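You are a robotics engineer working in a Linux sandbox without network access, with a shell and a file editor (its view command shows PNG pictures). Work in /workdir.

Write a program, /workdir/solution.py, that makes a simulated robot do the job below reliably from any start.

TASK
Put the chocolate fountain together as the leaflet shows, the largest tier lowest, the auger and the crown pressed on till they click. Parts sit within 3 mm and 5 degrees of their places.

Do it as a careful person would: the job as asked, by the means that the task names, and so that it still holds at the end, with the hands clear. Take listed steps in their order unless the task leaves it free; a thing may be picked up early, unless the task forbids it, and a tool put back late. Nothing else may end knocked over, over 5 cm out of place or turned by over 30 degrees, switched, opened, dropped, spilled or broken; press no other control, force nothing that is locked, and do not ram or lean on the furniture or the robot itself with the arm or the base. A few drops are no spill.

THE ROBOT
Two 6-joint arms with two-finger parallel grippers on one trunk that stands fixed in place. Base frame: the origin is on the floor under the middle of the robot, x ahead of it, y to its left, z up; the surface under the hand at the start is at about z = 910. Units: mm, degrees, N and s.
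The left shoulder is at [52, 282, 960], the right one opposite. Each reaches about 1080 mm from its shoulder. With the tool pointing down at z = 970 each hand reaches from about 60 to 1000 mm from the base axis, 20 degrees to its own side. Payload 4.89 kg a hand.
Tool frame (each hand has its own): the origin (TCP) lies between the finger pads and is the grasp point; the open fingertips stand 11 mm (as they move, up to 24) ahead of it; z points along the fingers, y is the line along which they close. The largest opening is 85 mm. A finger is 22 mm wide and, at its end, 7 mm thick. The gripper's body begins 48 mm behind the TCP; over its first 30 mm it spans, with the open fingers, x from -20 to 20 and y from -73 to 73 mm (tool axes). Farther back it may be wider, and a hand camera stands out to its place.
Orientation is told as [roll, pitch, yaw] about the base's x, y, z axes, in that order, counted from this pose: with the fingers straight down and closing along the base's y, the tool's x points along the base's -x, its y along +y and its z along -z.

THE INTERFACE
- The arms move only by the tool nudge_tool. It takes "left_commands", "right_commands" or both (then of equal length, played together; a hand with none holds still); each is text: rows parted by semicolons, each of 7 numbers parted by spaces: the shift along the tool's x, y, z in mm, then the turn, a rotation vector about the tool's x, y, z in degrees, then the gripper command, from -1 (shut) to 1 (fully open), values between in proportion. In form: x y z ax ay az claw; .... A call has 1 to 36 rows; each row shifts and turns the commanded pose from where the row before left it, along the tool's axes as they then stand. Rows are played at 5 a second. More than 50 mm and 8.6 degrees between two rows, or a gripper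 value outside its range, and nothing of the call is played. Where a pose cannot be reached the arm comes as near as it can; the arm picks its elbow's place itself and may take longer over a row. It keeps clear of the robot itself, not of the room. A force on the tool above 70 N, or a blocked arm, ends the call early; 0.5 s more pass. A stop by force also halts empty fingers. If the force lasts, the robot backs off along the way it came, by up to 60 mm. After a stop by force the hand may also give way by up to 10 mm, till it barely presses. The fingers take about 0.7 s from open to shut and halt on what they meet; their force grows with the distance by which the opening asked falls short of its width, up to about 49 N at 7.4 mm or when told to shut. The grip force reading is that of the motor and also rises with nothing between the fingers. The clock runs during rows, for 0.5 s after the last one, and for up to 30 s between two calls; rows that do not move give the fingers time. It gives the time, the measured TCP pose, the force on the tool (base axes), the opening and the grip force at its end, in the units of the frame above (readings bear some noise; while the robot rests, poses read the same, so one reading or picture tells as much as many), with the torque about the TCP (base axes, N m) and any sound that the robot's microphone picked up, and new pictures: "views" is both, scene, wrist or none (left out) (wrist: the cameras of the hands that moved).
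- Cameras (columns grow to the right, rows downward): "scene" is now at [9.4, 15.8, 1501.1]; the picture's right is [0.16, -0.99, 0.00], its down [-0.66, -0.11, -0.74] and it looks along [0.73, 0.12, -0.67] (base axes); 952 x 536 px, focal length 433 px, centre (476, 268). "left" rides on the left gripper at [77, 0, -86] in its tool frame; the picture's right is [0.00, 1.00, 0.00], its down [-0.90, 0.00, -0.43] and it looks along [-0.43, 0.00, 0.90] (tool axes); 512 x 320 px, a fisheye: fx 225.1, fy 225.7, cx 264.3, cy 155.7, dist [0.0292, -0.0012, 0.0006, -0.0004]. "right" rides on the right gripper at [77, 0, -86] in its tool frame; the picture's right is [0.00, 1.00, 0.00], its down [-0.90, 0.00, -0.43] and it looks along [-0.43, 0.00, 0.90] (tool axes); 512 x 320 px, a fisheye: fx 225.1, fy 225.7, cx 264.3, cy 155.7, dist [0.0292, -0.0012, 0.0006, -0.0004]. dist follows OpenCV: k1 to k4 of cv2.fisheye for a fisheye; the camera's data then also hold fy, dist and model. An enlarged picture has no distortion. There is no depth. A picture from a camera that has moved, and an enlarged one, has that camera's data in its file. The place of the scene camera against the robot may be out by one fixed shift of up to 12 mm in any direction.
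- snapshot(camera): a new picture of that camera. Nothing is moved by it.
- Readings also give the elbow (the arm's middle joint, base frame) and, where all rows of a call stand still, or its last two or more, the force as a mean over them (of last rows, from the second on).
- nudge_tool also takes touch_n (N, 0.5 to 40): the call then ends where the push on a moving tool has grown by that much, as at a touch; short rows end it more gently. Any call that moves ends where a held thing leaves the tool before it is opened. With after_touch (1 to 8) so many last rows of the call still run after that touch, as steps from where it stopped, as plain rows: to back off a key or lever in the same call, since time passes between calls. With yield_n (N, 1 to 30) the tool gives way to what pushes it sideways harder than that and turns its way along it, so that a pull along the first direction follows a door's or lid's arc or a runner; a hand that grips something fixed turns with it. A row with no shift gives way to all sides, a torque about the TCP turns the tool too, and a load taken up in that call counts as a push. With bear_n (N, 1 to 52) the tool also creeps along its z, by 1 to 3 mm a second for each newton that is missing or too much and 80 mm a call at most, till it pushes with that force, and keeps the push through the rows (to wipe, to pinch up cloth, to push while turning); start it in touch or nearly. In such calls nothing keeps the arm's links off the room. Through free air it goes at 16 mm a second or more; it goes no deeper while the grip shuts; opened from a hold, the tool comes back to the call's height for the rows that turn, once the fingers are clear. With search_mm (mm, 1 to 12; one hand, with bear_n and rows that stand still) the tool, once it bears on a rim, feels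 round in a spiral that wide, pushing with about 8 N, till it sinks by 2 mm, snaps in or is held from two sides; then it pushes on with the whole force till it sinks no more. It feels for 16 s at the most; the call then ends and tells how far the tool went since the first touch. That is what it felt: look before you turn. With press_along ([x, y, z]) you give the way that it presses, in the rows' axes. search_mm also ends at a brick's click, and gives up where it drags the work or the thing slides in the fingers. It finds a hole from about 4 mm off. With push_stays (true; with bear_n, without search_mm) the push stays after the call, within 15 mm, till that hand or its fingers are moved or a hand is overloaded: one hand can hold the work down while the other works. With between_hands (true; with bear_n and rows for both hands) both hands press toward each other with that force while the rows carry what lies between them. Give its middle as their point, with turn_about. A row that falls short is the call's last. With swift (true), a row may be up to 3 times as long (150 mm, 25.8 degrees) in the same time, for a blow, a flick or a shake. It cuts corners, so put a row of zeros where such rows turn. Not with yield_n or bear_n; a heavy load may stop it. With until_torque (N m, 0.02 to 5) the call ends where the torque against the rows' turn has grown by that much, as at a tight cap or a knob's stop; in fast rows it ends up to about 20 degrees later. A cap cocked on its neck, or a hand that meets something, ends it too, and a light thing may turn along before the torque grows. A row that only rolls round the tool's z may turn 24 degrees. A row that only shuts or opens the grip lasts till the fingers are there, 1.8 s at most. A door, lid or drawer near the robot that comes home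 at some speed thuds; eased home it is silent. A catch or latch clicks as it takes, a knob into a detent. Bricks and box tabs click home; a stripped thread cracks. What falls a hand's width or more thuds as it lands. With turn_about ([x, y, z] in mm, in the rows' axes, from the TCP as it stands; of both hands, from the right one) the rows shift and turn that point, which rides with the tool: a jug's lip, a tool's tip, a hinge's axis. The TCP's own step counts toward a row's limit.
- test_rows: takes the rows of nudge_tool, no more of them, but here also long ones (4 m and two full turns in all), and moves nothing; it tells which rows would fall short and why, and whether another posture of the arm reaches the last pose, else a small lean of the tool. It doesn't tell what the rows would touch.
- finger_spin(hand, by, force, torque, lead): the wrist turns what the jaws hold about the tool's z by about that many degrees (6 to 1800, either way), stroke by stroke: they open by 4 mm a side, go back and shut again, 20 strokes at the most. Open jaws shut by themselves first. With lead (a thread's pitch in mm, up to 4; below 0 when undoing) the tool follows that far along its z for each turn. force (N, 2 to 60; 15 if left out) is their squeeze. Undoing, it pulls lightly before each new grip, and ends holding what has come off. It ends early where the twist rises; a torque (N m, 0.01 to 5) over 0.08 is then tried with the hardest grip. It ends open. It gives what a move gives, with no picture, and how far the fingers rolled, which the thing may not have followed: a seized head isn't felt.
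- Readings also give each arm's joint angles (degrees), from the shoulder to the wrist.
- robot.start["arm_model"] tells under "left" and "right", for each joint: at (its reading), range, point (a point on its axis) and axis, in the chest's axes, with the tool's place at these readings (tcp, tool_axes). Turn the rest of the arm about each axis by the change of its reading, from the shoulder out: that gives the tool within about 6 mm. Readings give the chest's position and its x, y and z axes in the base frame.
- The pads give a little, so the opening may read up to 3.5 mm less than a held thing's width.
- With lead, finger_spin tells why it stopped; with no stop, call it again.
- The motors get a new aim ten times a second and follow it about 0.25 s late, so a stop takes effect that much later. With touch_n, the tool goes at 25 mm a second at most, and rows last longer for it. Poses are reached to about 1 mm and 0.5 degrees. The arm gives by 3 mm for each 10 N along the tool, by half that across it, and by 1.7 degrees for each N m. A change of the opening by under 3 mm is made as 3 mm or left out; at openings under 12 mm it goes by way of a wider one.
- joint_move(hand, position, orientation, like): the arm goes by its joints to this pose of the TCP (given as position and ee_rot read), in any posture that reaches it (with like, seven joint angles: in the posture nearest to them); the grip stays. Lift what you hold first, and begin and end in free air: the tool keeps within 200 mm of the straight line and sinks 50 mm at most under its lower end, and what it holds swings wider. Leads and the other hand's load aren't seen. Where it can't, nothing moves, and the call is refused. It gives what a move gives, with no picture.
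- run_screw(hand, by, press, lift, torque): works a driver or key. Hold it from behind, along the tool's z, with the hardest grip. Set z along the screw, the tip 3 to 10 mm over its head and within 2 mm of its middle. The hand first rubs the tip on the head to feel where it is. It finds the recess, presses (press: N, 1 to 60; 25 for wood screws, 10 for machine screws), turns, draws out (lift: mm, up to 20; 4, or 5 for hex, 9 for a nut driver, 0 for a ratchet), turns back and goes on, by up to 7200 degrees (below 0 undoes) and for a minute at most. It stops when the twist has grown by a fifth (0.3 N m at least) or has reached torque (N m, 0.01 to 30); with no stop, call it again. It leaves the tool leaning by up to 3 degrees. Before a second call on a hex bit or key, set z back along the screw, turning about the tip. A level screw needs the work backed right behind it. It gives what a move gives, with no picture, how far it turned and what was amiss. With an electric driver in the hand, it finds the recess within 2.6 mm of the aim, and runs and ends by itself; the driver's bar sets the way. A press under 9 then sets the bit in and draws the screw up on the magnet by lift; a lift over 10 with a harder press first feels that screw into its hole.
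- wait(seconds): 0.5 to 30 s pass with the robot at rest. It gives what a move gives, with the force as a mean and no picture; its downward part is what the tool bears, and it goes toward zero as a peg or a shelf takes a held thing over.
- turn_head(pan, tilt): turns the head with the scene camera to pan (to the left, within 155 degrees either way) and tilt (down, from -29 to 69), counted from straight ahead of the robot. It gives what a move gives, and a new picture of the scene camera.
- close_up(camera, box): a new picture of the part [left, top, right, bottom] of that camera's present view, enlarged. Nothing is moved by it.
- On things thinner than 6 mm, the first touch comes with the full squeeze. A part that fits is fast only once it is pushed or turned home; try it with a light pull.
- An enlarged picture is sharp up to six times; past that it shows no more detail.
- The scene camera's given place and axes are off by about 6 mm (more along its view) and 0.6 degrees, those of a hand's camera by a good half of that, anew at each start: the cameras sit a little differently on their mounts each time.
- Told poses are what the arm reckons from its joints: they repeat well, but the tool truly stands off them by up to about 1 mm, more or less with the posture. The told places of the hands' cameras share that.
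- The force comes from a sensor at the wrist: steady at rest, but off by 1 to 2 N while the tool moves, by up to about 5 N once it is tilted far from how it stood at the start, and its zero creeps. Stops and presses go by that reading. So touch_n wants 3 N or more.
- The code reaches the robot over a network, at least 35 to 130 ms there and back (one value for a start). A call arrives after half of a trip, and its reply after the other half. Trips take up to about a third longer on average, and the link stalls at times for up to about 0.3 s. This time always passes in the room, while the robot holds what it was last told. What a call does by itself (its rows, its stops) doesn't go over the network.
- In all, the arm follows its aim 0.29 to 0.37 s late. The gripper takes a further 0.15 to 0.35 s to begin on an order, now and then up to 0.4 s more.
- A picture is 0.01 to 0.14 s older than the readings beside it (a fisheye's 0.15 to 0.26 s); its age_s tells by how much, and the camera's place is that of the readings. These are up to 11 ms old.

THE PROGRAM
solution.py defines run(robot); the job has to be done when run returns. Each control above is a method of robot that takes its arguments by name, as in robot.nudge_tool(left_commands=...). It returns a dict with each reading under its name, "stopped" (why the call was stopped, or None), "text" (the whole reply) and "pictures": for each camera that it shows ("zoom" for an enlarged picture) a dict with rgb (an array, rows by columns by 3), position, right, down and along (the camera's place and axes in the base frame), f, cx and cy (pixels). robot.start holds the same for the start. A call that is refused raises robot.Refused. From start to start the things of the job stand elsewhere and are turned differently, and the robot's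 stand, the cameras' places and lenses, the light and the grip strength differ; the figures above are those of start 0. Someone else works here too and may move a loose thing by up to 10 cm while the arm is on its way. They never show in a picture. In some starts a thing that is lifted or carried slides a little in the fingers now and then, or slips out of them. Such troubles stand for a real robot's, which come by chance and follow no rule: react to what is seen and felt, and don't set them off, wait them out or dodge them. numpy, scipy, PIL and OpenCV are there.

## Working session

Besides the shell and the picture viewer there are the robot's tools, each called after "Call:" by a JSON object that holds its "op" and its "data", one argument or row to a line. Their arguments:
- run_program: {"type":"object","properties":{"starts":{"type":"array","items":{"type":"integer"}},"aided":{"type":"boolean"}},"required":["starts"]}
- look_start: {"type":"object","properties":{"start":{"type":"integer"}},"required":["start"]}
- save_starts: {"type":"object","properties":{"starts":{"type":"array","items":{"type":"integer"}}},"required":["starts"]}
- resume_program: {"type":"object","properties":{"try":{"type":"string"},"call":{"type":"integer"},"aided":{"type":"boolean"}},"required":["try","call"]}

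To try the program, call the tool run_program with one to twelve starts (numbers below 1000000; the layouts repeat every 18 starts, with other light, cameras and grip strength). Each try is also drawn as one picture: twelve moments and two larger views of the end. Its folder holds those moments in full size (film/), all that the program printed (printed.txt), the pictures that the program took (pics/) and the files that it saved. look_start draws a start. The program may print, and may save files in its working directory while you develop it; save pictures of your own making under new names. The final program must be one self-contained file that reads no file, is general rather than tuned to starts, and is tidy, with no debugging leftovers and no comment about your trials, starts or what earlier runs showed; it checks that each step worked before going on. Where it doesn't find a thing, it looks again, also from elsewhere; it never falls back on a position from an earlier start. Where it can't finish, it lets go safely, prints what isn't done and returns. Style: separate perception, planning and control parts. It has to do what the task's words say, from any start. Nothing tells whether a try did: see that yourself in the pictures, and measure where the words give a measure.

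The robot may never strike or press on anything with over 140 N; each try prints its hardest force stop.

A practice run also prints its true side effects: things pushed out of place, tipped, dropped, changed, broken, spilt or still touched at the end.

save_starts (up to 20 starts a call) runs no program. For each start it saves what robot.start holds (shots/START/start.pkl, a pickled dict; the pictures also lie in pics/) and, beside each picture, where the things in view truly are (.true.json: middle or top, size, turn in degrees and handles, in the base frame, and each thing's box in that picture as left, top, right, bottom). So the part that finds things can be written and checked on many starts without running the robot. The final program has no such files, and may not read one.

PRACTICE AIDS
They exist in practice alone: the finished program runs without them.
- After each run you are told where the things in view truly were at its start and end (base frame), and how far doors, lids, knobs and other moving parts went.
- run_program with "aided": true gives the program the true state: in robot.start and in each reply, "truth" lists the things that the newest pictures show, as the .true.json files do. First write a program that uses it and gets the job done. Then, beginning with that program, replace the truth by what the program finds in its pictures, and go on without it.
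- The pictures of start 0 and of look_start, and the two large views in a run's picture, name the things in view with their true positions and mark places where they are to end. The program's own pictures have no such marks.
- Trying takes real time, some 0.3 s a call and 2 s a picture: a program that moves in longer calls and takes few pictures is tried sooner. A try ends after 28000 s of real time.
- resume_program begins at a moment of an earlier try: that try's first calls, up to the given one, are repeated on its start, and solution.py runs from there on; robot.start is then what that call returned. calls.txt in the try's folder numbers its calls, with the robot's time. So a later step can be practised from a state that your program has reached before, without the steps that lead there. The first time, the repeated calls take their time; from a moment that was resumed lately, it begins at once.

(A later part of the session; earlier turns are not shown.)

View /workdir/pics/a.png

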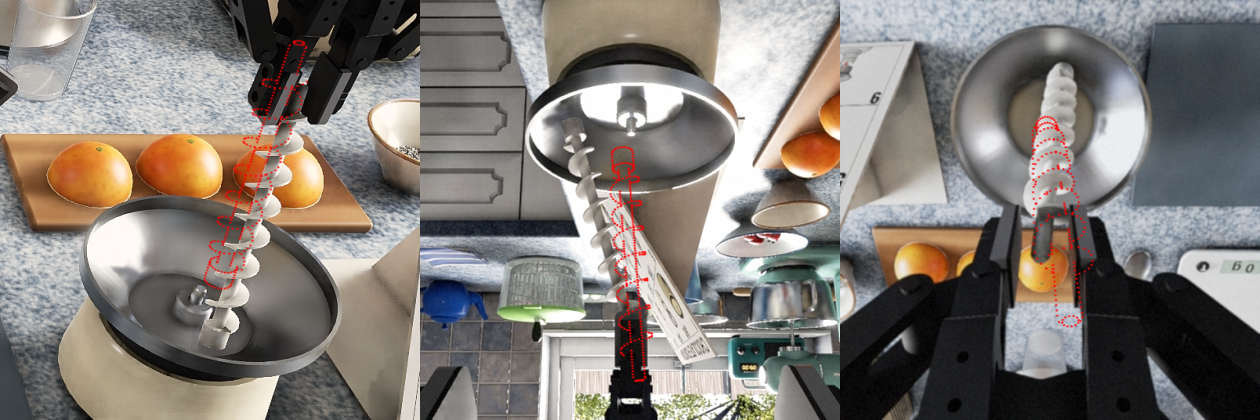

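```bash
cd /workdir && cat src/60_look.py src/70_job.py
```

```text
# =============================================================================
# Looking: keeping the knowledge of the counter true
# =============================================================================

CAMERAS = ('scene', 'left', 'right')
SEARCH_ORDER = (BOWL, AUGER, TOWER, LARGE_TIER, MEDIUM_TIER, SMALL_TIER, CROWN, GUIDE)


def first_survey(eyes, arms):
    """Calibrate the cameras from high above the counter, and find the board and the parts."""
    eyes.turn_head(0, 42)
    for side, arm in arms.items():
        arm.move(parked_pose(side), rest=0)
    views = []
    for side, arm in arms.items():
        target, poses = calibration_poses(side)
        for pose in poses:
            arm.move(pose, rest=3)
            views.append(eyes.close_up(side, target, 200))
        arm.move(parked_pose(side))
    panorama = eyes.panorama()
    eyes.mounts = calibrate(views + [panorama])
    search = Search([panorama], views)
    board = search.board()
    base = search.standing(BASE, board, 0.0)
    if base.match < SEEN:
        base = Search([view for view in views if view.camera == 'right'], [panorama]).standing(BASE, board, 0.0)
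    if base.match < SEEN - 0.08:
        raise Mishap('the base is not found')
    parts = {BASE: base.pose.moved((COUNTER_Z - base.pose.p[2]) * UP)}
    for part in SEARCH_ORDER:
        for pose in search.loose(part, board, parts)[:1]:
            parts[part] = pose
    say('survey', base.match, board.p, *[f'{part.name} {part.middle(pose).round()} t{pose.tilt:.0f}' for part, pose in parts.items()])  #dev
    return World(board, search.scale(board), search.vessels(board), parts)


class Lookout:
    """Measures parts from close by, and finds them again when they are not where they were."""

    def __init__(self, eyes, mover):
        self.eyes, self.mover = eyes, mover
        self.arms, self.world = mover.arms, mover.world
        self.shifts_at_fountain = {camera: np.zeros(3) for camera in CAMERAS}

    def covers(self, part):
        """All that may hide some of a part."""
        hands = [(Hand(arm.width), arm.pose) for arm in self.arms.values()]
        links = [(Posture(side, arm.pose), IDENTITY) for side, arm in self.arms.items()]
        things = {**self.world.parts, **self.world.vessels}
        return hands + links + [(shape, pose) for shape, pose in things.items() if shape is not part]

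    # --- loose parts ----------------------------------------------------------

    def confirm(self, part, guesses, side):
        """Fit a loose part again with a hand's camera close by; returns its match, 0 if it is not there."""
        views = self.eyes.close_ups((side, 'scene'), np.vstack([part.hull(guess) for guess in guesses]))
        covers = self.covers(part)
        fit = fit_resting(part, guesses, views, covers)
        note('confirm', part, guesses[0], fit, views)  #dev
        pose, match = fit.pose, fit.match
        if views and self.world.stands_on_board(pose):
            pose = part.slid(pose, BOARD_Z - pose.p[2])
            own = fit_in_view(part, pose, views[0], 0.1, covers)
            say('own', own.pose.p, own.match)  #dev
            if own.match > SEEN:
                sight = part.middle(own.pose) - views[0].pose.p
                pose, match = own.pose.moved(sight / sight[2] * (BOARD_Z - own.pose.p[2])), max(match, own.match - 0.1)
                say('  ->', pose.p)  #dev
        unmoved = np.linalg.norm(fit.pose.p - guesses[0].p) < 2.5 and angle_between(pose.axis, guesses[0].axis) < 3
        if match < SEEN + (-0.05 if unmoved else 0.05):
            return 0.0
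        self.world.parts[part] = pose
        return match

    def inspect(self, part, guess):
        """Bring a hand's camera over a place; returns the part's match there, 0 if it is not there."""
        looks = [(distance, yaw, slant)
                 for distance in (210, 270, 340) for slant in (15, 35, 50) for yaw in (0, 40, -40)]
        target = part.middle(guess) + 0.4 * part.height * guess.axis[2] * UP
        plans = {side: plan_view(self.world, side, target, looks, [parked_pose(other(side))]) for side in SIDE_SIGN}
        side = min(plans, key=lambda side: plans[side][0] + 2 * (side == 'left'))
        if not plans[side][1]:
            return 0.0
        self.mover.park(other(side))
        self.arms[side].open_wide()
        self.mover.go(side, plans[side][1])
        return self.confirm(part, part.lookalikes(guess), side)

    # --- at the fountain ------------------------------------------------------

    def watch_fountain(self, step):
        """Bring the left hand's camera to the side of the fountain, out of the right arm's way."""
        near = itertools.product((68, 55, 42), (330, 400), (-90, -70, -110))
        wide = itertools.product((68, 55, 42), (330, 400, 480), (-90, -45, -135))
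        looks = [(distance, yaw, slant) for slant, distance, yaw in (*near, *wide)]
        right, target = self.arms['right'], self.world.on_axis(step.entry + step.part.height / 3).p
        work = [right.pose]
        if right.load:
            drops = np.linspace(0, right.load_pose.p[2] - COUNTER_Z - step.seat, 4)
            work = [right.pose.moved(-drop * UP) for drop in drops]
            work.append(backed(work[-1], STAND_OFF))
        pose = plan_view(self.world, 'left', target, looks, work)[1]
        if pose:
            self.arms['left'].open_wide()
            self.mover.go('left', pose)

    def fountain_views(self, points, margin=15.0):
        views = self.eyes.close_ups(CAMERAS, points, margin)
        for view in views:
            view.pose = view.pose.moved(self.shifts_at_fountain[view.camera])
        return views

    def see(self, part, guesses):
        """The best fit of a part near some guesses at the fountain, in fresh pictures of all cameras."""
        views = self.fountain_views(np.vstack([part.hull(guess) for guess in guesses]))
        fit = fit_near(part, guesses, views, Doubt(2.5, 2.3, 3.0), self.covers(part))  #dev
        note('see', part, guesses[0], fit, views)  #dev
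        return fit  #dev
        return fit_near(part, guesses, views, Doubt(2.5, 2.3, 3.0), self.covers(part))

    def held_guesses(self):
        """Where the right hand's load is, or may have slid to."""
        arm = self.arms['right']
        slides = [np.zeros(3)] + [distance * way for distance in (5, 10) for way in (-UP, arm.pose.axis)]
        return [arm.load_pose.moved(slide) for slide in slides]

    def sight_on_fountain(self, step):
        """Measure the held part against the fountain, each camera being set by the mate that it sees."""
        arm, world = self.arms['right'], self.world
        world.parts[step.part] = arm.load_pose
        mate = world.parts[step.mate]
        around = step.mate.hull(mate)
        around[:, 2] = np.maximum(around[:, 2], around[:, 2].max() - 75)
        views = self.fountain_views(np.vstack([around, step.part.hull(arm.load_pose)]), 10.0)
        fit, shifts = agree_on(step.mate, mate, views, self.covers(step.mate))
        note('mate', step.mate, mate, fit, views)  #dev
        if fit.match < SEEN:
            raise Mishap('the fountain is not where it was')
        for view in views:
            view.pose = view.pose.moved(shifts.get(view.camera, 0))
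            self.shifts_at_fountain[view.camera] += shifts.get(view.camera, 0)
        say('shifts', *self.shifts_at_fountain.values())  #dev
        world.move_fountain(fit.pose.p - mate.p)
        held = fit_near(step.part, self.held_guesses(), views, Doubt(2.5, 2.5, 3.0), self.covers(step.part))
        note('held', step.part, arm.load_pose, held, views)  #dev
        if held.match < SEEN:
            raise Mishap(f'the {step.part.name} is not seen in the hand')
        arm.load_seen_at(held.pose)

    def see_on_fountain(self, step, heights):
        """Look for the part on the fountain's axis at some heights; tells whether it is there."""
        guesses = [pose for height in heights for pose in spun(step.part, self.world.on_axis(height))]
        guesses += [step.part.flipped(pose) for pose in guesses if step.part.tumbles]
        fit = self.see(step.part, guesses)
        if fit.match > SEEN:
            self.world.parts[step.part] = fit.pose
            say('on fountain', fit.pose.p - self.world.on_axis(step.seat).p)  #dev
        return fit.match > SEEN

    # --- after a mishap -------------------------------------------------------

    def refresh(self, search, without):
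        """Bring the places of the fountain and of the loose parts but one up to date."""
        world = self.world
        lowest, height = (BOWL, STEPS[0].seat) if BOWL in world.seated else (BASE, 0.0)
        fit = search.standing(lowest, world.board, height)
        foot = fit.pose.p + self.shifts_at_fountain['scene']
        say('fountain', foot - world.parts[lowest].p, fit.match)  #dev
        if fit.match > SEEN and world.off_axis(foot) > 4:
            world.move_fountain(foot - world.parts[lowest].p)
        for part in SEARCH_ORDER:
            if part is not without and part not in world.seated:
                old = world.parts.pop(part, None)
                stays = old and fit_part(part, old, search.views, Doubt(1.5, 1.0, 1.0), self.covers(part)).match > SEEN
                for pose in [old] if stays else search.loose(part, world.board, world.parts)[:1]:
                    world.parts[part] = pose
                    say('moved', part.name, part.middle(pose).round(), pose.tilt) if not stays else 0  #dev

    def views_from_above(self):
        """Views of the counter from both hands' cameras."""
        views = []
        for side in SIDE_SIGN:
            self.mover.park(other(side))
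            target, poses = calibration_poses(side)
            self.mover.go(side, poses[2])
            views.append(self.eyes.close_up(side, target, 260))
            self.mover.park(side)
        return views

    def views_round_fountain(self, target):
        """Views of the whole fountain from both hands' cameras and the scene camera."""
        views = []
        for side, yaws in (('left', (-90, -70, -110)), ('right', (30, 0, 60, -30))):
            looks = [(distance, yaw, slant) for slant in (42, 30, 15) for distance in (380, 320) for yaw in yaws]
            pose = plan_view(self.world, side, target, looks, [parked_pose(other(side))])[1]
            if pose:
                self.mover.park(other(side))
                self.arms[side].open_wide()
                self.mover.go(side, pose)
                views += self.eyes.close_ups([side], target, 170)
                self.mover.park(side)
        return views + self.eyes.close_ups(['scene'], target, 170)

    def places_to_inspect(self, step, search, by_fountain):
        """Where a lost part may be, found with more and more effort."""
        world, part = self.world, step.part
        yield from search.loose(part, world.board, world.parts)[:3]
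        if by_fountain:
            target = world.on_axis(step.entry / 2 + 30).p
            views = self.views_round_fountain(target)
            fit = find_lodged(part, views, {seated: world.parts[seated] for seated in world.seated}, target[2])
            note('lodged', part, fit.pose, fit, views)  #dev
            if fit.match > SEEN:
                yield fit.pose
        search = Search([*self.views_from_above(), self.eyes.panorama()])
        yield from search.loose(part, world.board, world.parts)[:3]

    def find_again(self, step):
        """Survey the counter anew, above all for this step's part."""
        world, part = self.world, step.part
        last = world.parts.pop(part, None)
        search = Search([self.eyes.panorama()])
        self.refresh(search, part)
        by_fountain = not last or world.off_axis(last.p) < 100
        if by_fountain:
            self.watch_fountain(step)
            if self.see_on_fountain(step, np.arange(step.seat, step.entry + 5, 5.0)):
                return
        doubtful = []
        for pose in self.places_to_inspect(step, search, by_fountain):
            say('place', part.middle(pose).round(), pose.tilt)  #dev
            world.parts[part] = pose
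            match = self.inspect(part, pose)
            if match > SURE:
                return
            doubtful.append(Fit(world.parts.pop(part), match))
        if not best_of(doubtful).match:
            raise Mishap(f'the {part.name} is not found')
        world.parts[part] = best_of(doubtful).pose


# =============================================================================
# Handling the parts
# =============================================================================

class Handler:
    """Takes parts, puts them down and puts them on the fountain, checking each move as it goes."""

    def __init__(self, mover, lookout):
        self.mover, self.lookout = mover, lookout
        self.arms, self.world = mover.arms, mover.world

    def stand_before(self, pick):
        self.mover.park(other(pick.side))
        self.arms[pick.side].open_wide()
        self.mover.go(pick.side, backed(pick.tool, STAND_OFF))

    def approach(self, step):
        """Bring a hand before the part and measure it from there, else from above. Returns the grip to take."""
        part = step.part
        for _ in range(3):
            pick, planned = plan_pick(self.world, step), self.world.parts[part]
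            if not pick:
                raise Mishap(f'no grip found for the {part.name}')
            self.stand_before(pick)
            guesses = part.lookalikes(planned) if part.tumbles else [planned]
            if not (self.lookout.confirm(part, guesses, pick.side) or self.lookout.inspect(part, planned)):
                break
            found = self.world.parts[part]
            if np.linalg.norm(found.p - planned.p) < 5 and angle_between(found.axis, planned.axis) < 4:
                self.stand_before(pick)
                return replace(pick, tool=correction(planned, found) @ pick.tool)
        raise Mishap(f'the {part.name} is not where it was')

    def take(self, step, pick):
        arm, part, pose = self.arms[pick.side], step.part, self.world.parts[step.part]
        arm.set_opening(pick.opening)
        arm.move(backed(pick.tool, 45), 20.0, rest=1)
        for back, pace in ((10, 5.0), (0, 2.5)):
            if not arm.feel_way(backed(pick.tool, back).p - arm.pose.p, pace):
                self.world.failed_grips.append(pick.tool)
                raise Mishap(f'the fingers met something on the way to the {part.name}')
        arm.set_opening(0)
        say('gripped', pick.side, arm.width, arm.read('grasp_force'), arm.force, arm.pose.p - pick.tool.p)  #dev
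        if not -4.0 < arm.width - pick.band.width < 2.0:
            self.world.failed_grips.append(pick.tool)
            arm.set_opening(pick.opening)
            raise Mishap(f'the grip on the {part.name} is not as planned')
        arm.load = Load(part, arm.pose.inverse() @ pose, pick.band.width)
        threaded = self.world.off_axis(part.middle(pose)) < 30
        lift = max(COUNTER_Z + step.entry + 2 * HOVER_GAP - part.bottom(pose), 5.0) if threaded else LIFT
        closing = arm.pose.R[:, 1]
        way = unit(UP - closing[2] * closing) if pose.tilt > 40 else UP
        if arm.shift(lift * way, 8.0, rest=1)['stopped']:
            raise Mishap(f'the {part.name} did not come up')

    def let_go(self, side):
        arm = self.arms[side]
        load, self.world.parts[arm.load.part], arm.load = arm.load, arm.load_pose, None
        arm.set_opening(load.width + FINGER_PLAY)
        arm.move(backed(arm.pose, STAND_OFF), 15.0)

    def put_down(self, side, tool):
        arm = self.arms[side]
        self.mover.go(side, tool.moved(30 * UP))
        if arm.feel_way(-20 * UP, 4.0):
            arm.feel_way(-16 * UP, 1.2, force=4.0)
        say('put down', arm.load_pose.p, arm.force)  #dev
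        self.let_go(side)

    def fetch(self, step):
        """Get the part into the right hand, turning it on the board first where that is needed."""
        part, pose = step.part, self.world.parts.get(step.part)
        plain = pose and pose.tilt < 5 and (self.world.floor(pose.p) == BOARD_Z or self.world.off_axis(pose.p) < 30)
        if not plain and not (pose and self.lookout.inspect(part, pose)):
            raise Mishap(f'the {part.name} is not where it seemed to be')
        for _ in range(5):
            pick = self.approach(step)
            self.take(step, pick)
            if not pick.put_down:
                return
            self.put_down(pick.side, pick.put_down)
        raise Mishap(f'the {part.name} could not be turned upright')

    def line_up(self, step):
        """Bring the held part just over the fountain, on its axis."""
        arm = self.arms['right']
        hover = plan_insertion(self.world, step, arm.load.in_hand)[1]
        if not hover:
            raise Mishap(f'the {step.part.name} cannot be brought over the fountain')
        self.mover.go('right', hover.moved(15 * UP))
        self.lookout.watch_fountain(step)
        for _ in range(4):
            self.lookout.sight_on_fountain(step)
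            held, wanted = arm.load_pose, self.world.on_axis(step.entry + HOVER_GAP)
            arm.move(correction(held, wanted) @ arm.pose, 6.0, rest=3)
            say('corrected', wanted.p - held.p, held.tilt, 'left', wanted.p - arm.load_pose.p, arm.load_pose.tilt)  #dev
            if self.world.off_axis(held.p) < 3 and held.tilt < 1.2:
                return
        raise Mishap(f'the {step.part.name} could not be lined up')

    def descend(self, step):
        """Lower the held part along the fountain's axis till it touches; returns its height."""
        arm = self.arms['right']
        for height, pace in ((step.entry - 22, 2.0), (step.seat + 18, 4.0), (step.seat - 4, 1.5)):
            goal = self.world.on_axis(max(height, step.seat - 4)).p
            if arm.load_pose.p[2] > goal[2] + 1 and not arm.feel_way(goal - arm.load_pose.p, pace):
                break
        say('lowered', arm.load_pose.p - self.world.on_axis(0).p, arm.force)  #dev
        return arm.load_pose.p[2] - COUNTER_Z

    def insert(self, step):
        """Lower the held part to its seat. Where it stops short, see whether it has slid, else feel for the way on."""
        arm, world = self.arms['right'], self.world
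        for _ in range(6):
            if self.descend(step) < step.stop:
                return
            expected = arm.load_pose
            fit = self.lookout.see(step.part, self.lookout.held_guesses())
            if fit.match < SEEN:
                break
            arm.load_seen_at(fit.pose)
            if world.is_on_fountain(step, fit.pose, step.stop):
                return
            if np.linalg.norm(fit.pose.p - expected.p) > 2.5 or fit.pose.tilt > 2:
                arm.move(correction(fit.pose, world.on_axis(fit.pose.p[2] - COUNTER_Z + 3)) @ arm.pose, 3.0)
            else:
                arm.press_down(10, search_mm=3)
        raise Mishap(f'the {step.part.name} does not go on')

    def press_with_fingertips(self, step):
        arm, face = self.arms['right'], self.world.parts[step.part].at(step.press.face)
        tool = plan_fingertip_press(self.world, face[2] - COUNTER_Z)
        if not tool:
            raise Mishap(f'the {step.part.name} cannot be reached for pressing')
        self.mover.go('right', tool.moved(40 * UP))
        arm.set_opening(0)
        if arm.feel_way(tool.p + 8 * UP - arm.pose.p, 5.0) and arm.feel_way(-14 * UP, 1.5):
            raise Mishap(f'the fingertips did not meet the {step.part.name}')
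        say('touched', arm.pose.p - tool.p)  #dev
        if arm.pose.p[2] > tool.p[2] + 4:
            raise Mishap(f'the {step.part.name} stands higher than it looks')
        arm.press_slowly(50)
        arm.shift(30 * UP, rest=1)
        arm.set_opening(MAX_OPENING)
        arm.shift(30 * UP)

    def empty_hand(self, side, step):
        """Set down what a hand still holds, and draw it back from whatever it may be near."""
        arm, world = self.arms[side], self.world
        if not arm.load:
            if np.linalg.norm(arm.pose.p - parked_pose(side).p) > 10:
                arm.move(backed(arm.pose, 40), 15.0)
            return
        part, held = arm.load.part, arm.load_pose
        threaded = world.off_axis(held.p) < 10 and held.p[2] - COUNTER_Z < step.entry - 7
        if not threaded and arm.width > 6:
            arm.shift(15 * UP, 8.0)
            self.mover.park(other(side))
            tool = plan_set_aside(world, side, arm.load, held.tilt)
            if tool:
                return self.put_down(side, tool)
            arm.feel_way((BOARD_Z - part.middle(held)[2] - 20) * UP, 4.0)
        self.let_go(side)

    def clear_hands(self, step):
        for side in SIDE_SIGN:
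            try:
                self.empty_hand(side, step)
            except Slip:
                self.let_go(side)
        for side in SIDE_SIGN:
            self.mover.park(side)


# =============================================================================
# The job
# =============================================================================

ATTEMPTS = 8


class Job:
    """Does the leaflet's steps, and begins a step anew where something goes wrong."""

    def __init__(self, link, arms, eyes, world):
        self.link, self.arms, self.world = link, arms, world
        mover = Mover(arms, world)
        self.lookout = Lookout(eyes, mover)
        self.handler = Handler(mover, self.lookout)
        self.clicks_before = 0

    def put_on(self, step):
        self.handler.fetch(step)
        self.handler.line_up(step)
        self.clicks_before = self.link.clicks
        self.handler.insert(step)
        if step.press and step.press.in_grip:
            self.arms['right'].press_down(step.press.in_grip)
        self.handler.let_go('right')

    def is_home(self, step, pressed):
        """Whether the part was seen at its seat, and a tight one has clicked or was pressed."""
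        pose = self.world.parts[step.part]
        if not step.press:
            return self.world.is_on_fountain(step, pose, step.stop)
        fast = self.link.clicks > self.clicks_before if step.press.clicks else pressed
        return fast and self.world.is_on_fountain(step, pose, step.seat + 2.8)

    def finish(self, step):
        """See that the part is in its place, and press it home if it is a tight one."""
        world = self.world
        self.lookout.watch_fountain(step)
        for presses in range(3):
            heights = {round(step.seat), round(world.parts[step.part].p[2] - COUNTER_Z)}
            if not self.lookout.see_on_fountain(step, heights):
                break
            if self.is_home(step, presses > 0):
                return world.seat(step)
            if not (step.press and presses < 2 and world.is_on_fountain(step, world.parts[step.part], step.entry - 2)):
                break
            self.handler.press_with_fingertips(step)
        raise Mishap(f'the {step.part.name} is not home')

    def complete(self, step):
        for attempt in range(ATTEMPTS):
            try:
                if attempt:
                    self.handler.clear_hands(step)
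                    self.lookout.find_again(step)
                pose = self.world.parts.get(step.part)
                if not (pose and self.world.is_on_fountain(step, pose, step.entry - 2 if step.press else step.stop)):
                    self.put_on(step)
                return self.finish(step)
            except Mishap as mishap:
                print(f'{step.part.name}, attempt {attempt + 1}: {mishap}')
                if isinstance(mishap, Slip):
                    self.handler.let_go(next(side for side, arm in self.arms.items() if arm.load))
        raise Mishap(f'the {step.part.name} could not be put on')

    def assemble(self):
        try:
            for step in STEPS:
                say('==', step.part.name)  #dev
                self.complete(step)
            print('The fountain is put together.')
        except Mishap as mishap:
            missing = ', '.join(step.part.name for step in STEPS if step.part not in self.world.seated)
            print(f'Not done: {mishap}. Not in place: {missing}.')
        try:
            self.handler.clear_hands(step)
        except Mishap as mishap:
            print(f'The hands could not be parked: {mishap}.')


def run(robot):
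    link = Link(robot)
    arms = {side: Arm(link, side) for side in SIDE_SIGN}
    eyes = Eyes(link, arms)
    try:
        world = first_survey(eyes, arms)
    except Mishap as mishap:
        print(f'Nothing is done: {mishap}.')
        return
    _JOB[0] = (link, arms, world)  #dev
    Job(link, arms, eyes, world).assemble()
```

```bash
cd /workdir && cat src/00_head.py src/30_fit.py src/50_control.py
```

```text
"""Assemble the chocolate fountain in the leaflet's order.

Perception finds the parts by fitting their known outlines to camera pictures,
planning chooses grips that the arms can reach and that keep clear of the other
parts, control moves the arms, and the job at the end ties the three together.
Units are mm, degrees and N, in the robot's base frame.
"""
import functools
import itertools
from dataclasses import dataclass, replace

import cv2
import numpy as np
from scipy.optimize import least_squares
from scipy.sparse.csgraph import dijkstra
from scipy.spatial.distance import cdist
from scipy.spatial.transform import Rotation

COUNTER_Z = 910.0
BOARD_Z = COUNTER_Z + 9.0
BOARD_HALF = np.array([105.0, 290.0])
SCALE_Z = COUNTER_Z + 18.0
SCALE_HALF = np.array([110.0, 85.0])
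UP = np.array([0.0, 0.0, 1.0])


# =============================================================================
# Geometry
# =============================================================================

def unit(v):
    v = np.asarray(v, float)
    return v / np.maximum(np.linalg.norm(v, axis=-1, keepdims=True), 1e-9)


def turn(rotvec):
    """Rotation matrix for a rotation vector in degrees."""
    return Rotation.from_rotvec(np.array(rotvec, float), degrees=True).as_matrix()


def rotvec_of(matrix):
    return Rotation.from_matrix(matrix).as_rotvec(degrees=True)


def angle_between(a, b):
    return float(np.degrees(np.arccos(np.clip(unit(a) @ unit(b), -1, 1))))


def swing(a, b):
    """The smallest rotation that takes direction a to direction b."""
    axis = np.cross(a, b)
    if np.linalg.norm(axis) < 1e-9:
        axis = np.cross(a, [0.6, 0.8, 0.01])
    return turn(unit(axis) * angle_between(a, b))


@dataclass(frozen=True, eq=False)
class Pose:
    """A rigid frame. A part's frame has its origin in its foot and z up its axis."""
    R: np.ndarray
    p: np.ndarray

    @staticmethod
    def along(foot, axis=UP):
        return Pose(swing(UP, axis), np.array(foot, float))

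    @property
    def axis(self):
        return self.R[:, 2]

    @property
    def tilt(self):
        return angle_between(self.axis, UP)

    def __call__(self, points):
        return np.asarray(points, float) @ self.R.T + self.p

    def __matmul__(self, other):
        return Pose(self.R @ other.R, self(other.p))

    def inverse(self):
        return Pose(self.R.T, -self.R.T @ self.p)

    def at(self, height):
        return self.p + height * self.axis

    def moved(self, shift):
        return Pose(self.R, self.p + shift)

    def turned(self, rotation, pivot):
        return Pose(rotation @ self.R, pivot + rotation @ (self.p - pivot))


IDENTITY = Pose(np.eye(3), np.zeros(3))


def same_pose(a, b, distance, angle):
    return np.linalg.norm(a.p - b.p) < distance and np.linalg.norm(rotvec_of(a.R.T @ b.R)) < angle


def correction(old, new):
    """The smallest motion that takes a round part from one pose to another."""
    rotation = swing(old.axis, new.axis)
    return Pose(rotation, new.p - rotation @ old.p)


# =============================================================================
# Perception: fitting a part's outline to the edges in pictures
# =============================================================================

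SEEN = 0.25  # the least match of a part that is really there
SURE = 0.33  # a match that other things' edges do not give by chance


@dataclass(frozen=True)
class Doubt:
    """How far off a guessed pose may be."""
    sideways: float
    height: float
    tilt: float

    def spread(self, shape):
        spin = 12.0 if shape.spins else 1e-3
        return np.array([self.sideways, self.sideways, self.height, self.tilt, self.tilt, spin])


@dataclass(frozen=True)
class Fit:
    """A fitted pose. `match` is the share of the outline that lies on clear edges."""
    pose: Pose
    match: float
    by_view: tuple = ()  #dev


def shades(view):
    """The picture, smoothed and with its dark tones spread."""
    if 'shades' not in view.cache:
        view.cache['shades'] = cv2.GaussianBlur(np.sqrt(view.rgb.astype(np.float32) + 8), (0, 0), 0.6)
    return view.cache['shades']


def edges_across(view, pixels, tangents, reach, scale):
    """For each pixel, the offsets (in pixels) and clearness (0 to 1) of the best edges across its tangent."""
    window = int(max(6, 2.0 * scale))
    offsets = np.arange(-int(reach) - window, int(reach) + window + 1, dtype=np.float32)
    normals = tangents[:, ::-1] * [-1, 1]
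    lines = (pixels[:, None] + offsets[:, None] * normals[:, None]).astype(np.float32)
    colour = 0
    for along in np.linspace(-1, 1, 5) * max(2.5, 0.8 * scale):
        at = lines + (along * tangents[:, None]).astype(np.float32)
        colour = colour + cv2.remap(shades(view), at, None, cv2.INTER_LINEAR, borderMode=cv2.BORDER_REPLICATE) / 5
    slope = np.linalg.norm(colour[:, 2:] - colour[:, :-2], axis=-1)
    usual = cv2.blur(slope, (2 * window + 1, 1)) + 0.12
    left, mid, right = (slope[:, window - 1 + k:slope.shape[1] - window + k + 1][:, :-1] for k in (-1, 0, 1))
    usual = usual[:, window - 1:window - 1 + mid.shape[1]]
    clear = np.where((mid > left) & (mid >= right), np.clip((mid / usual - 1.1) / 1.4, 0, 1), 0)
    place = offsets[window:window + mid.shape[1]] + (right - left) / (2 * np.maximum(2 * mid - left - right, 1e-6))
    best = np.argsort(-clear - 1e-3 * mid * (clear > 0), axis=1)[:, :4]
    return np.take_along_axis(place, best, 1), np.take_along_axis(clear, best, 1)


def even_weights(pixels, spacing):
    """Weights under which each stretch of an outline's picture counts once, however it is foreshortened."""
    x, y = (pixels / spacing).astype(np.float32).T
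    return 1 / (np.maximum(1 - ((x - x[:, None]) ** 2 + (y - y[:, None]) ** 2) / 2, 0).sum(1) / 2)


def measure(shape, pose, view, reach, covers):
    """How the outline's points move with the pose, and where edges lie across them (in mm)."""
    eye, middle = view.pose.p, shape.middle(pose)
    if not view.shows(view.project(middle), -shape.bulk_radius * view.scale_at(middle)):
        return None
    spacing = max(1.2, shape.radius / 25, shape.height / 70)
    points, tangents = shape.outline(pose, eye, spacing)
    keep = view.shows(view.project(points), 3)
    for cover, place in covers:
        if cover.may_hide(place, middle, shape.bulk_radius, eye):
            keep &= ~cover.hides(place.inverse()(points), place.inverse()(eye))
    if keep.sum() < 25:
        return None
    points, tangents = points[keep], tangents[keep]
    pixels = view.project(points)
    ahead = unit(view.project(points + 0.05 * tangents) - pixels)
    across = unit(np.cross(points - eye, tangents))
    gain = ((view.project(points + 0.05 * across) - pixels) * ahead[:, ::-1] * [-1, 1]).sum(1) / 0.05
    scale = view.scale_at(middle)
    offsets, clear = edges_across(view, pixels, ahead, max(reach * scale, 4), scale)
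    motion = np.hstack([across, np.radians(np.cross(points - middle, across) @ pose.R)])
    blur = np.full(len(points), max(0.22, 0.7 / scale, shape.radius / 250))
    return motion, offsets / gain[:, None], clear, blur, even_weights(pixels, spacing * scale)


def agreement(shifts, offsets, clear, blur):
    """How well each shifted outline point meets each of its edges."""
    return clear * np.exp(-0.5 * ((shifts[..., None] - offsets) / blur[:, None]) ** 2)


def best_change(motion, offsets, clear, blur, weights, spread, home, tries):
    """The small change of pose that brings most of the outline onto edges, held loosely to `home`."""
    changes = np.random.default_rng(0).normal(size=(tries, 6)) * spread * 0.8
    changes[0] = 0
    widths = (1.0, 0.7, 0.5, 0.35, 0, 0, 0) if tries > 1 else (0.35, 0, 0, 0)
    stiffness = 6.0 / spread ** 2
    clear = clear * (weights / weights.mean())[:, None]

    def merit(width):
        on_edges = agreement(changes @ motion.T, offsets, clear, np.maximum(blur, width)).max(-1).sum(1)
        return on_edges - 0.5 * (stiffness * (changes - home) ** 2).sum(1) * 0.3

    changes = changes[np.argsort(-merit(1.0))[:16]]
    for width in widths:
        soft = np.maximum(blur, width)
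        weight = agreement(changes @ motion.T, offsets, clear, soft)
        nearest = weight.argmax(-1)[..., None]
        target = np.take_along_axis(np.broadcast_to(offsets, weight.shape), nearest, -1)[..., 0]
        weight = np.take_along_axis(weight, nearest, -1)[..., 0] / soft ** 2
        normal = np.einsum('ni,sn,nj->sij', motion, weight, motion, optimize=True) + np.diag(stiffness)
        changes = np.linalg.solve(normal, ((weight * target) @ motion + stiffness * home)[..., None])[..., 0]
    return changes[merit(0).argmax()]


def fit_part(shape, guess, views, doubt, covers=()):
    """Fit a part's pose near a guess. `covers` are (solid, pose) that may hide some of it."""
    spread = doubt.spread(shape)
    reach = float(np.clip(2 * max(doubt.sideways, doubt.height / 2, np.radians(doubt.tilt) * shape.height / 2), 2, 10))
    pose, total = guess, np.zeros(6)
    for narrowing, tries in ((1.0, 300), (0.4, 60), (0.2, 1), (0.2, 0)):
        measured = [measure(shape, pose, view, max(reach * narrowing, 2.0), covers) for view in views]
        if not any(measured):
            return Fit(guess, 0.0)
        columns = [np.concatenate(column) for column in zip(*filter(None, measured))]
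        if not tries:
            break
        change = best_change(*columns, spread, -total, tries)
        total += change
        middle = shape.middle(pose)
        pose = pose.turned(turn(pose.R @ change[3:]), middle).moved(change[:3])
    motion, offsets, clear, blur, weights = columns
    match = agreement(np.zeros(len(motion)), offsets, clear, blur).max(-1) @ weights / (weights.sum() + 20)
    return Fit(pose, float(match), tuple(agreement(np.zeros(len(m[0])), *m[1:4]).max(-1) @ m[4] / (m[4].sum() + 20) if m else 0 for m in measured))  #dev
    return Fit(pose, float(match))


def best_of(fits):
    return max(fits, key=lambda fit: fit.match, default=Fit(IDENTITY, 0.0))


def spun(shape, pose):
    """The pose turned every way about its own axis, for a part on which that shows."""
    return [pose @ Pose(turn([0, 0, spin]), np.zeros(3)) for spin in (range(0, 360, 30) if shape.spins else [0])]


def fit_resting(shape, guesses, views, covers):
    """Fit a part that lies on the counter or the board; what nearly stands upright is set upright.

    The guesses, the likeliest first, and the result are judged in each view alone, as the cameras
    may disagree by some mm.
    """
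    doubt = Doubt(3.0, 1.5, 5.0)
    alone = {guess: [fit_part(shape, guess, [view], doubt, covers) for view in views] for guess in guesses}
    merit = {guess: sum(max(fit.match, SEEN) for fit in fits) for guess, fits in alone.items()}
    merit[guesses[0]] += 0.05
    best = max(merit, key=merit.get)
    starts = [best] + [fit.pose for fit in alone[best]]
    fit = best_of(fit_part(shape, start, views, doubt, covers) for start in starts)
    fit = best_of([fit, fit_part(shape, fit.pose, views, Doubt(1.5, 1.5, 3.0), covers)])
    if fit.pose.tilt < 1.5:
        upright = fit.pose.turned(swing(fit.pose.axis, UP), shape.middle(fit.pose))
        fit = fit_part(shape, upright, views, Doubt(1.0, 1.0, 0.3), covers)
    matches = [fit_part(shape, fit.pose, [view], Doubt(2.0, 2.0, 2.0), covers).match for view in views]
    if len(matches) > 1 and min(matches) > SEEN:
        fit = replace(fit, match=max(fit.match, min(matches) + 0.05))
    return fit


def fit_in_view(shape, guess, view, tilt, covers):
    """Fit a part in one view whose camera may stand some mm off."""
    level = swing(UP, unit(shape.middle(guess) - view.pose.p))
    shifts = [level @ [x, y, 0] for x in (0, -4, 4) for y in (0, -4, 4)]
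    fits = [fit_part(shape, guess.moved(shift), [view], Doubt(1.6, 1.6, tilt), covers) for shift in shifts]
    return max(fits, key=lambda fit: fit.match - 0.006 * np.linalg.norm(fit.pose.p - guess.p))


def triangulate(shape, rough, views, tilt, covers):
    """Refine a fit to where the lines of sight cross, each view being fitted alone.

    Returns the fit, and (view, pose) for each view that shows the part.
    """
    own = [(view, fit_in_view(shape, rough.pose, view, tilt, covers)) for view in views]
    say('   own', *[f'{view.camera} {fit.pose.p - rough.pose.p} {fit.match:.2f}' for view, fit in own])  #dev
    own = [(view, fit) for view, fit in own if fit.match > SEEN]
    poses = [rough.pose] + [fit.pose for _, fit in own]
    middles, axes = np.array([shape.middle(pose) for pose in poses]), np.array([pose.axis for pose in poses])
    sights = [unit(shape.middle(fit.pose) - view.pose.p) for view, fit in own]
    across = np.array([np.eye(3)] + [np.eye(3) - 0.97 * np.outer(sight, sight) for sight in sights])
    trust = np.array([0.03] + [fit.match for _, fit in own]) ** 2
    misses = np.zeros(len(poses))
    for _ in range(4):
        weights = across * (trust / (1 + (misses / 2.5) ** 2))[:, None, None]
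        middle, axis = (np.linalg.solve(weights.sum(0), np.einsum('nij,nj->i', weights, v)) for v in (middles, axes))
        misses = np.linalg.norm(np.einsum('nij,nj->ni', across, middles - middle), axis=1)
    pose = correction(rough.pose, Pose.along(middle - unit(axis) * shape.height / 2, unit(axis))) @ rough.pose
    agreeing = sorted((fit.match for (_, fit), miss in zip(own, misses[1:]) if miss < 4), reverse=True)
    return Fit(pose, max([rough.match, *agreeing[1:]])), [(view, fit.pose) for view, fit in own]


def fit_near(shape, guesses, views, doubt, covers):
    """The best fit of a part near some guesses, in views from different sides."""
    rough = best_of(fit_part(shape, guess, views, doubt, covers) for guess in guesses)
    return triangulate(shape, rough, views, 1.5, covers)[0]


def agree_on(shape, guess, views, covers):
    """Fit an upright part of known height.

    Returns the fit, and by camera the shift that makes that camera show the part there.
    """
    rough = fit_part(shape, guess, views, Doubt(2.5, 1.0, 0.01), covers)
    fit, own = triangulate(shape, rough, views, 0.01, covers)
    pose = guess.moved((fit.pose.p - guess.p) * [1, 1, 0])
    return Fit(pose, fit.match), {view.camera: pose.p - seen.p for view, seen in own}


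# =============================================================================
# Control
# =============================================================================

class Mishap(Exception):
    """Something went wrong that a fresh look and another try may mend."""


class Slip(Mishap):
    """The held part has left the fingers."""


class Link:
    """Passes calls to the robot, keeps the newest readings and counts the clicks that it hears."""

    def __init__(self, robot):
        self.robot = robot
        self.reading = robot.start
        self.clicks = 0

    def call(self, name, **arguments):
        try:
            reply = getattr(self.robot, name)(**arguments)
        except self.robot.Refused as refusal:
            raise Mishap(f'the robot refused {name}: {refusal}') from refusal
        self.clicks += any(sound in str(reply.get('heard')) for sound in ('snap', 'click'))
        if 'left_position' in reply and 'right_position' in reply:
            self.reading = reply
        return reply


class Arm:
    """One arm with its gripper. Moves are reckoned from the measured pose."""

    give = np.array([0.2, 0.2, 0.42])  # mm for each N, in the tool's axes

    def __init__(self, link, side):
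        self.link, self.side = link, side
        self.claw = 1.0
        self.load = None

    def read(self, name):
        return self.link.reading[f'{self.side}_{name}']

    @property
    def pose(self):
        turned = Rotation.from_euler('xyz', self.read('ee_rot'), degrees=True).as_matrix()
        return Pose(turned @ FINGERS_DOWN, np.array(self.read('position'), float))

    @property
    def width(self):
        return float(self.read('width'))

    @property
    def force(self):
        return np.array(self.read('force'), float)

    @property
    def load_pose(self):
        return self.pose @ self.load.in_hand

    def load_seen_at(self, pose):
        self.load = replace(self.load, in_hand=self.pose.inverse() @ pose)

    def play(self, steps, **options):
        """Play steps (shift and turn in the tool's axes); returns the last reply."""
        for first in range(0, len(steps), 36):
            rows = ';'.join(' '.join(f'{v:.3f}' for v in (*step, self.claw)) for step in steps[first:first + 36])
            reply = self.link.call('nudge_tool', views='none', **{f'{self.side}_commands': rows}, **options)
            if self.load and (self.width < 6 or 'left the tool' in str(reply['stopped'])):
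                raise Slip(f'the {self.load.part.name} slipped from the fingers')
            if reply['stopped']:
                break
        return reply

    def follow(self, poses, rest=2, **options):
        steps, here = [], self.pose
        for pose in poses:
            step = here.inverse() @ pose
            steps.append([*step.p, *rotvec_of(step.R)])
            here = pose
        return self.play(steps + [[0.0] * 6] * rest, **options)

    def move(self, target, step=40.0, rest=2, **options):
        return self.follow(between(self.side, self.pose, target, step), rest, **options)

    def shift(self, offset, step=20.0, rest=2, **options):
        return self.move(self.pose.moved(offset), step, rest, **options)

    def travel(self, corners):
        legs = zip([self.pose] + corners, corners)
        return self.follow([pose for a, b in legs for pose in between(self.side, a, b, 40.0)], rest=3)

    def feel_way(self, offset, step, force=6.0):
        """Shift gently; tells whether the whole way was free."""
        return not self.shift(offset, step, rest=1, touch_n=force)['stopped']

    def press_down(self, force, **options):
        """Press straight down with a force, and ease off again."""
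        before = self.force
        self.play([[0.0] * 6] * 12, bear_n=force, press_along=(self.pose.R.T @ -UP).tolist(), **options)
        say('pressed', self.pose.p, self.force, self.link.reading.get('heard'), self.link.reading['stopped'])  #dev
        self.ease_off(before)

    def press_slowly(self, force):
        """Let the push on the fingertips grow to a force, so slowly that what gives way is not thrown home."""
        before = self.force
        for _ in range(4):
            missing = force - (self.force - before)[2]
            if missing < 2 or self.shift(-0.95 * self.give[2] * missing * UP, 2.0)['stopped']:
                break
        say('pressed slowly', self.pose.p, self.force, self.link.reading.get('heard'))  #dev
        self.ease_off(before)

    def ease_off(self, force_when_free):
        axes = self.pose.R
        self.shift(axes @ (self.give * (axes.T @ (self.force - force_when_free))), 4.0)
        say('eased', self.pose.p, self.force)  #dev

    def set_opening(self, width):
        self.claw = float(np.clip(2 * width / MAX_OPENING - 1, -1, 1))
        return self.play([[0.0] * 6] * 2)

    def open_wide(self):
        if self.claw < 1:
            self.set_opening(MAX_OPENING)


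class Mover:
    """Moves the arms along ways that keep clear of what is known."""

    def __init__(self, arms, world):
        self.arms, self.world = arms, world

    def go(self, side, goal):
        arm = self.arms[side]
        if same_pose(arm.pose, goal, 2, 1):
            return
        route = plan_route(self.world, side, arm.pose, goal, arm.width, arm.load)
        if not route:
            raise Mishap(f'no free way for the {side} hand')
        stopped = arm.travel(route)['stopped']
        if stopped or np.linalg.norm(arm.pose.p - goal.p) > 6:
            raise Mishap(f'the {side} hand did not get there ({stopped})')

    def park(self, side):
        self.go(side, parked_pose(side))


class Eyes:
    """Takes enlarged pictures and gives them their calibrated cameras."""

    def __init__(self, link, arms):
        self.link, self.arms = link, arms
        self.whole = {name: View(name, picture) for name, picture in link.reading['pictures'].items()}
        self.on_tool = {side: arm.pose.inverse() @ self.whole[side].told for side, arm in arms.items()}
        self.mounts = dict.fromkeys(self.whole, IDENTITY)

    def turn_head(self, pan, tilt):
        self.whole['scene'] = View('scene', self.link.call('turn_head', pan=pan, tilt=tilt)['pictures']['scene'])

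    def pixels_now(self, camera, points):
        view = self.whole[camera]
        told = view.told if camera == 'scene' else self.arms[camera].pose @ self.on_tool[camera]
        view.pose = told @ self.mounts[camera]
        return view.project(points)

    def picture(self, camera, low, high):
        box = [int(round(v)) for v in (*low, *high)]
        return self.link.call('close_up', camera=camera, box=box)['pictures']['zoom']

    def close_up(self, camera, points, margin=15.0):
        """A view that holds the points with a margin in mm, or None if they are out of sight."""
        size = self.whole[camera].size
        around = np.reshape(points, (-1, 1, 3)) + margin * np.vstack([np.eye(3), -np.eye(3)])
        pixels = np.clip(self.pixels_now(camera, around.reshape(-1, 3)), 0, size)
        low, high = pixels.min(0), pixels.max(0)
        if min(high - low) < 8:
            return None
        half = np.maximum((high - low) / 2, size[1] / 12)
        middle = np.clip((low + high) / 2, half, size - half)
        return View(camera, self.picture(camera, middle - half, middle + half), self.mounts[camera])

    def close_ups(self, cameras, points, margin=15.0):
        return list(filter(None, (self.close_up(camera, points, margin) for camera in cameras)))

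    def panorama(self, zoom=3.5):
        """One large view of the counter from the scene camera, joined from enlarged tiles."""
        points = np.array(list(itertools.product((340, 920), (-540, 560), (COUNTER_Z, COUNTER_Z + 190))))
        size = self.whole['scene'].size
        pixels = np.clip(self.pixels_now('scene', points), 0, size)
        low, high, tile = pixels.min(0), pixels.max(0), np.round(size / zoom)
        counts = np.ceil((high - low) / (tile - 3)).astype(int)
        starts = [np.linspace(low[k], max(high[k] - tile[k], low[k]), counts[k]).round() for k in (0, 1)]
        corners = [np.minimum(corner, size - tile) for corner in itertools.product(*starts)]
        tiles = [self.picture('scene', corner, corner + tile) for corner in corners]
        return View('scene', join_tiles(tiles), self.mounts['scene'])
```

```bash
cd /workdir && cat dev/shownote.py; sed -n 1,200p runs/040_start3021/log.txt | cut -c1-200 | head -50; sed -n 78,100p runs/040_start3021/calls.txt | cut -c1-220
```

```text
exec(open('/workdir/dev/load.py').read())
def load_note(run,k):
    N=pickle.load(open(glob.glob(f'/workdir/runs/{run}*/note{k:03d}.pkl')[0],'rb'))
    N['views']=[undump(v) for v in N['views']];N['fit']=Pose(*N['fit']);N['guess']=Pose(*N['guess']);N['part']=SHAPES[N['part']]
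    N['parts']={SHAPES[n]:Pose(*p) for n,p in N['parts'].items()};N['hands']=[(Hand(w),Pose(R,p)) for w,R,p in N['hands']]
    return N
if __name__=='__main__':
    ims=[];plain='-p' in sys.argv;full='-f' in sys.argv
    for k in [int(a) for a in sys.argv[2:] if a[0]!='-']:
        N=load_note(sys.argv[1],k)
        for v in N['views']:
            if plain:
                h=v.rgb.shape[0];x=(v.rgb.shape[1]-h)//2;ims.append(cv2.resize(v.rgb[:,x:x+h],(420,420),interpolation=cv2.INTER_AREA))
            elif full:
                im=overlay(v,[(N['part'],N['fit'])],crop=False);h=v.rgb.shape[0];x=(v.rgb.shape[1]-h)//2;ims.append(cv2.resize(im[:,x:x+h],(420,420),interpolation=cv2.INTER_AREA))
            else: ims.append(overlay(v,[(N['part'],N['fit'])],S=2,size=420))
    grid(ims,3)
 survey 0.48 [515.  48. 919.] base [ 499. -345.  960.] t0 bowl [ 520. -148.  940.] t0 auger [ 587.  108. 1005.] t0 tower [ 586.   54. 1008.] t0 large tier [477.  24. 933.] t0 medium tier [468. 165. 93
 vessel jug [778.54 130.45 909.39] 0.39 0.47
 vessel cup [749.07 340.87 908.67] 0.36 0.48
[33] == bowl
[36] #1 confirm bowl [ 521.92 -150.39  919.1 ] d [ 2.17 -2.03  1.26] tilt 7.13 m 0.04 [0.04 0.04]
[39] #2 confirm bowl [ 516.86 -149.38  919.02] d [-2.88 -1.02  1.17] tilt 3.02 m 0.04 [0.03 0.04]
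[39] bowl, attempt 1: the bowl is not where it was
[49] fountain [-0.34  0.1  -0.81] 0.58
[49] place [ 542. -169.  940.] 0.11
[52] #3 confirm bowl [ 541.13 -169.33  918.2 ] d [-0.42 -0.09  0.17] tilt 0.15 m 0.57 [0.41 0.62]
[52] own [ 541.   -169.56  917.77] 0.51
[52]   -> [ 540.69 -169.55  919.  ]
[55] #4 confirm bowl [ 541.95 -169.41  917.49] d [ 1.26  0.13 -1.51] tilt 0.07 m 0.55 [0.21 0.66]
[55] own [ 540.95 -170.16  917.95] 0.50
[55]   -> [ 540.49 -170.27  919.  ]
[60] gripped right 23.20 41.70 [-0.7 -0.3  1. ] [-0.61 -0.24  0.11]
[66]    own scene [-0.43  0.22  0.65] 0.68 left [-0.04  1.08  0.32] 0.61 right [0. 0. 0.] 0.00
[66] #5 mate base [ 500.17 -345.87  910.  ] d [ 1.02 -0.57  0.  ] tilt 0.09 m 0.61 []
[66] shifts [ 0.44 -0.21  1.53] [ 0.05 -1.07  1.86] [0. 0. 0.]
[66]    own scene [-0.01 -0.02  0.07] 0.69 left [0.19 0.49 0.2 ] 0.52 right [-1.2   0.37 -1.21] 0.56
[66] #6 held bowl [ 501.39 -346.34 1035.23] d [ 1.31 -1.06  0.22] tilt 0.26 m 0.56 []
[67] corrected [ -1.22   0.46 -15.23] 0.26 left [ 0.54  0.36 -0.41] 0.24
[69] lowered [-0.04  0.04 70.61] [ 0.1 -0.1 -0.8]
[74]    own scene [ 0.08 -0.05 -0.15] 0.74 left [ 0.34 -0.02  0.17] 0.57 right [-0.89  0.46 -1.24] 0.51
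[74] #7 see bowl [ 500.47 -345.66  980.31] d [0.29 0.22 0.31] tilt 0.15 m 0.57 []
[74] on fountain [0.29 0.22 0.31]
[74] == auger
[79] #8 confirm auger [586.52 107.71 917.26] d [ 0.01 -0.56 -0.33] tilt 0.41 m 0.59 [0.16 0.52]
[79] own [586.22 105.69 919.43] 0.56
[79]   -> [586.27 105.84 919.  ]
[84] gripped right 21.60 42.00 [ 0.  -0.1  1.1] [ 0.7   0.67 -0.8 ]
[91]    own scene [ 0.06 -0.12 -0.1 ] 0.57 left [0.19 0.36 0.27] 0.49 right [-0.31  0.48 -1.33] 0.26
[91] #9 mate bowl [ 500.33 -346.05  980.  ] d [ 0.16 -0.18  0.  ] tilt 0.00 m 0.49 []
[91] shifts [ 0.37 -0.06  1.37] [-0.15 -1.39  1.32] [ 0.29 -0.45  1.06]
[91]    own scene [ 0.06 -0.02 -0.05] 0.17 left [-0.78  0.34  0.08] 0.11 right [-1.46  0.7   0.29] 0.14
[91] #10 held auger [ 493.1  -349.67 1023.93] d [ -6.52  -2.84 -11.36] tilt 5.31 m 0.14 []
[91] auger, attempt 1: the auger is not seen in the hand
[95] STOPPED stopped in row 12 (right hand): the held thing left the tool; the commanded pose is now the measured one
[96] HEARD thud, thud
[106] fountain [-0.96  0.1   0.54] 0.59
[106] place [ 615. -127.  932.] 88.82
[110] #11 confirm auger [ 616.91 -214.9   930.55] d [-0.67 -0.48  0.72] tilt 89.97 m 0.24 [0.19 0.27]
[110] place [604. -72. 941.] 85.10
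[113] #12 confirm auger [ 609.66 -159.17  936.79] d [-2.99 -0.45  2.79] tilt 87.40 m 0.15 [0.03 0.25]
[113] place [623. -76. 924.] 88.13
[116] #13 confirm auger [ 626.62 -165.94  920.73] d [-0.06 -3.15  0.04] tilt 89.95 m 0.23 [0.2  0.23]
[131] place [405. 142. 920.] 90.65
[134] #14 confirm auger [406.17  59.81 923.77] d [1.2  4.88 2.87] tilt 89.72 m 0.15 [0.14 0.15]
[134] place [409. 166. 927.] 90.99
[137] #15 confirm auger [405.99  78.96 923.84] d [-2.98 -0.38 -5.16] tilt 90.01 m 0.13 [0.14 0.1 ]
78 154.4 s close_up
79 154.5 s close_up
80 157.1 s nudge_tool
81 158.9 s nudge_tool
82 161.4 s nudge_tool
83 163.4 s nudge_tool
84 165.2 s nudge_tool
85 167.1 s nudge_tool
86 177.2 s nudge_tool
87 178.8 s nudge_tool
88 183.8 s nudge_tool
89 183.9 s close_up
90 184.0 s close_up
91 184.1 s close_up
92 188.3 s nudge_tool
93 189.8 s nudge_tool
94 194.9 s nudge_tool
95 198.7 s nudge_tool
96 200.4 s nudge_tool
97 203.0 s nudge_tool
98 206.6 s nudge_tool
99 206.7 s close_up
100 206.8 s close_up
```

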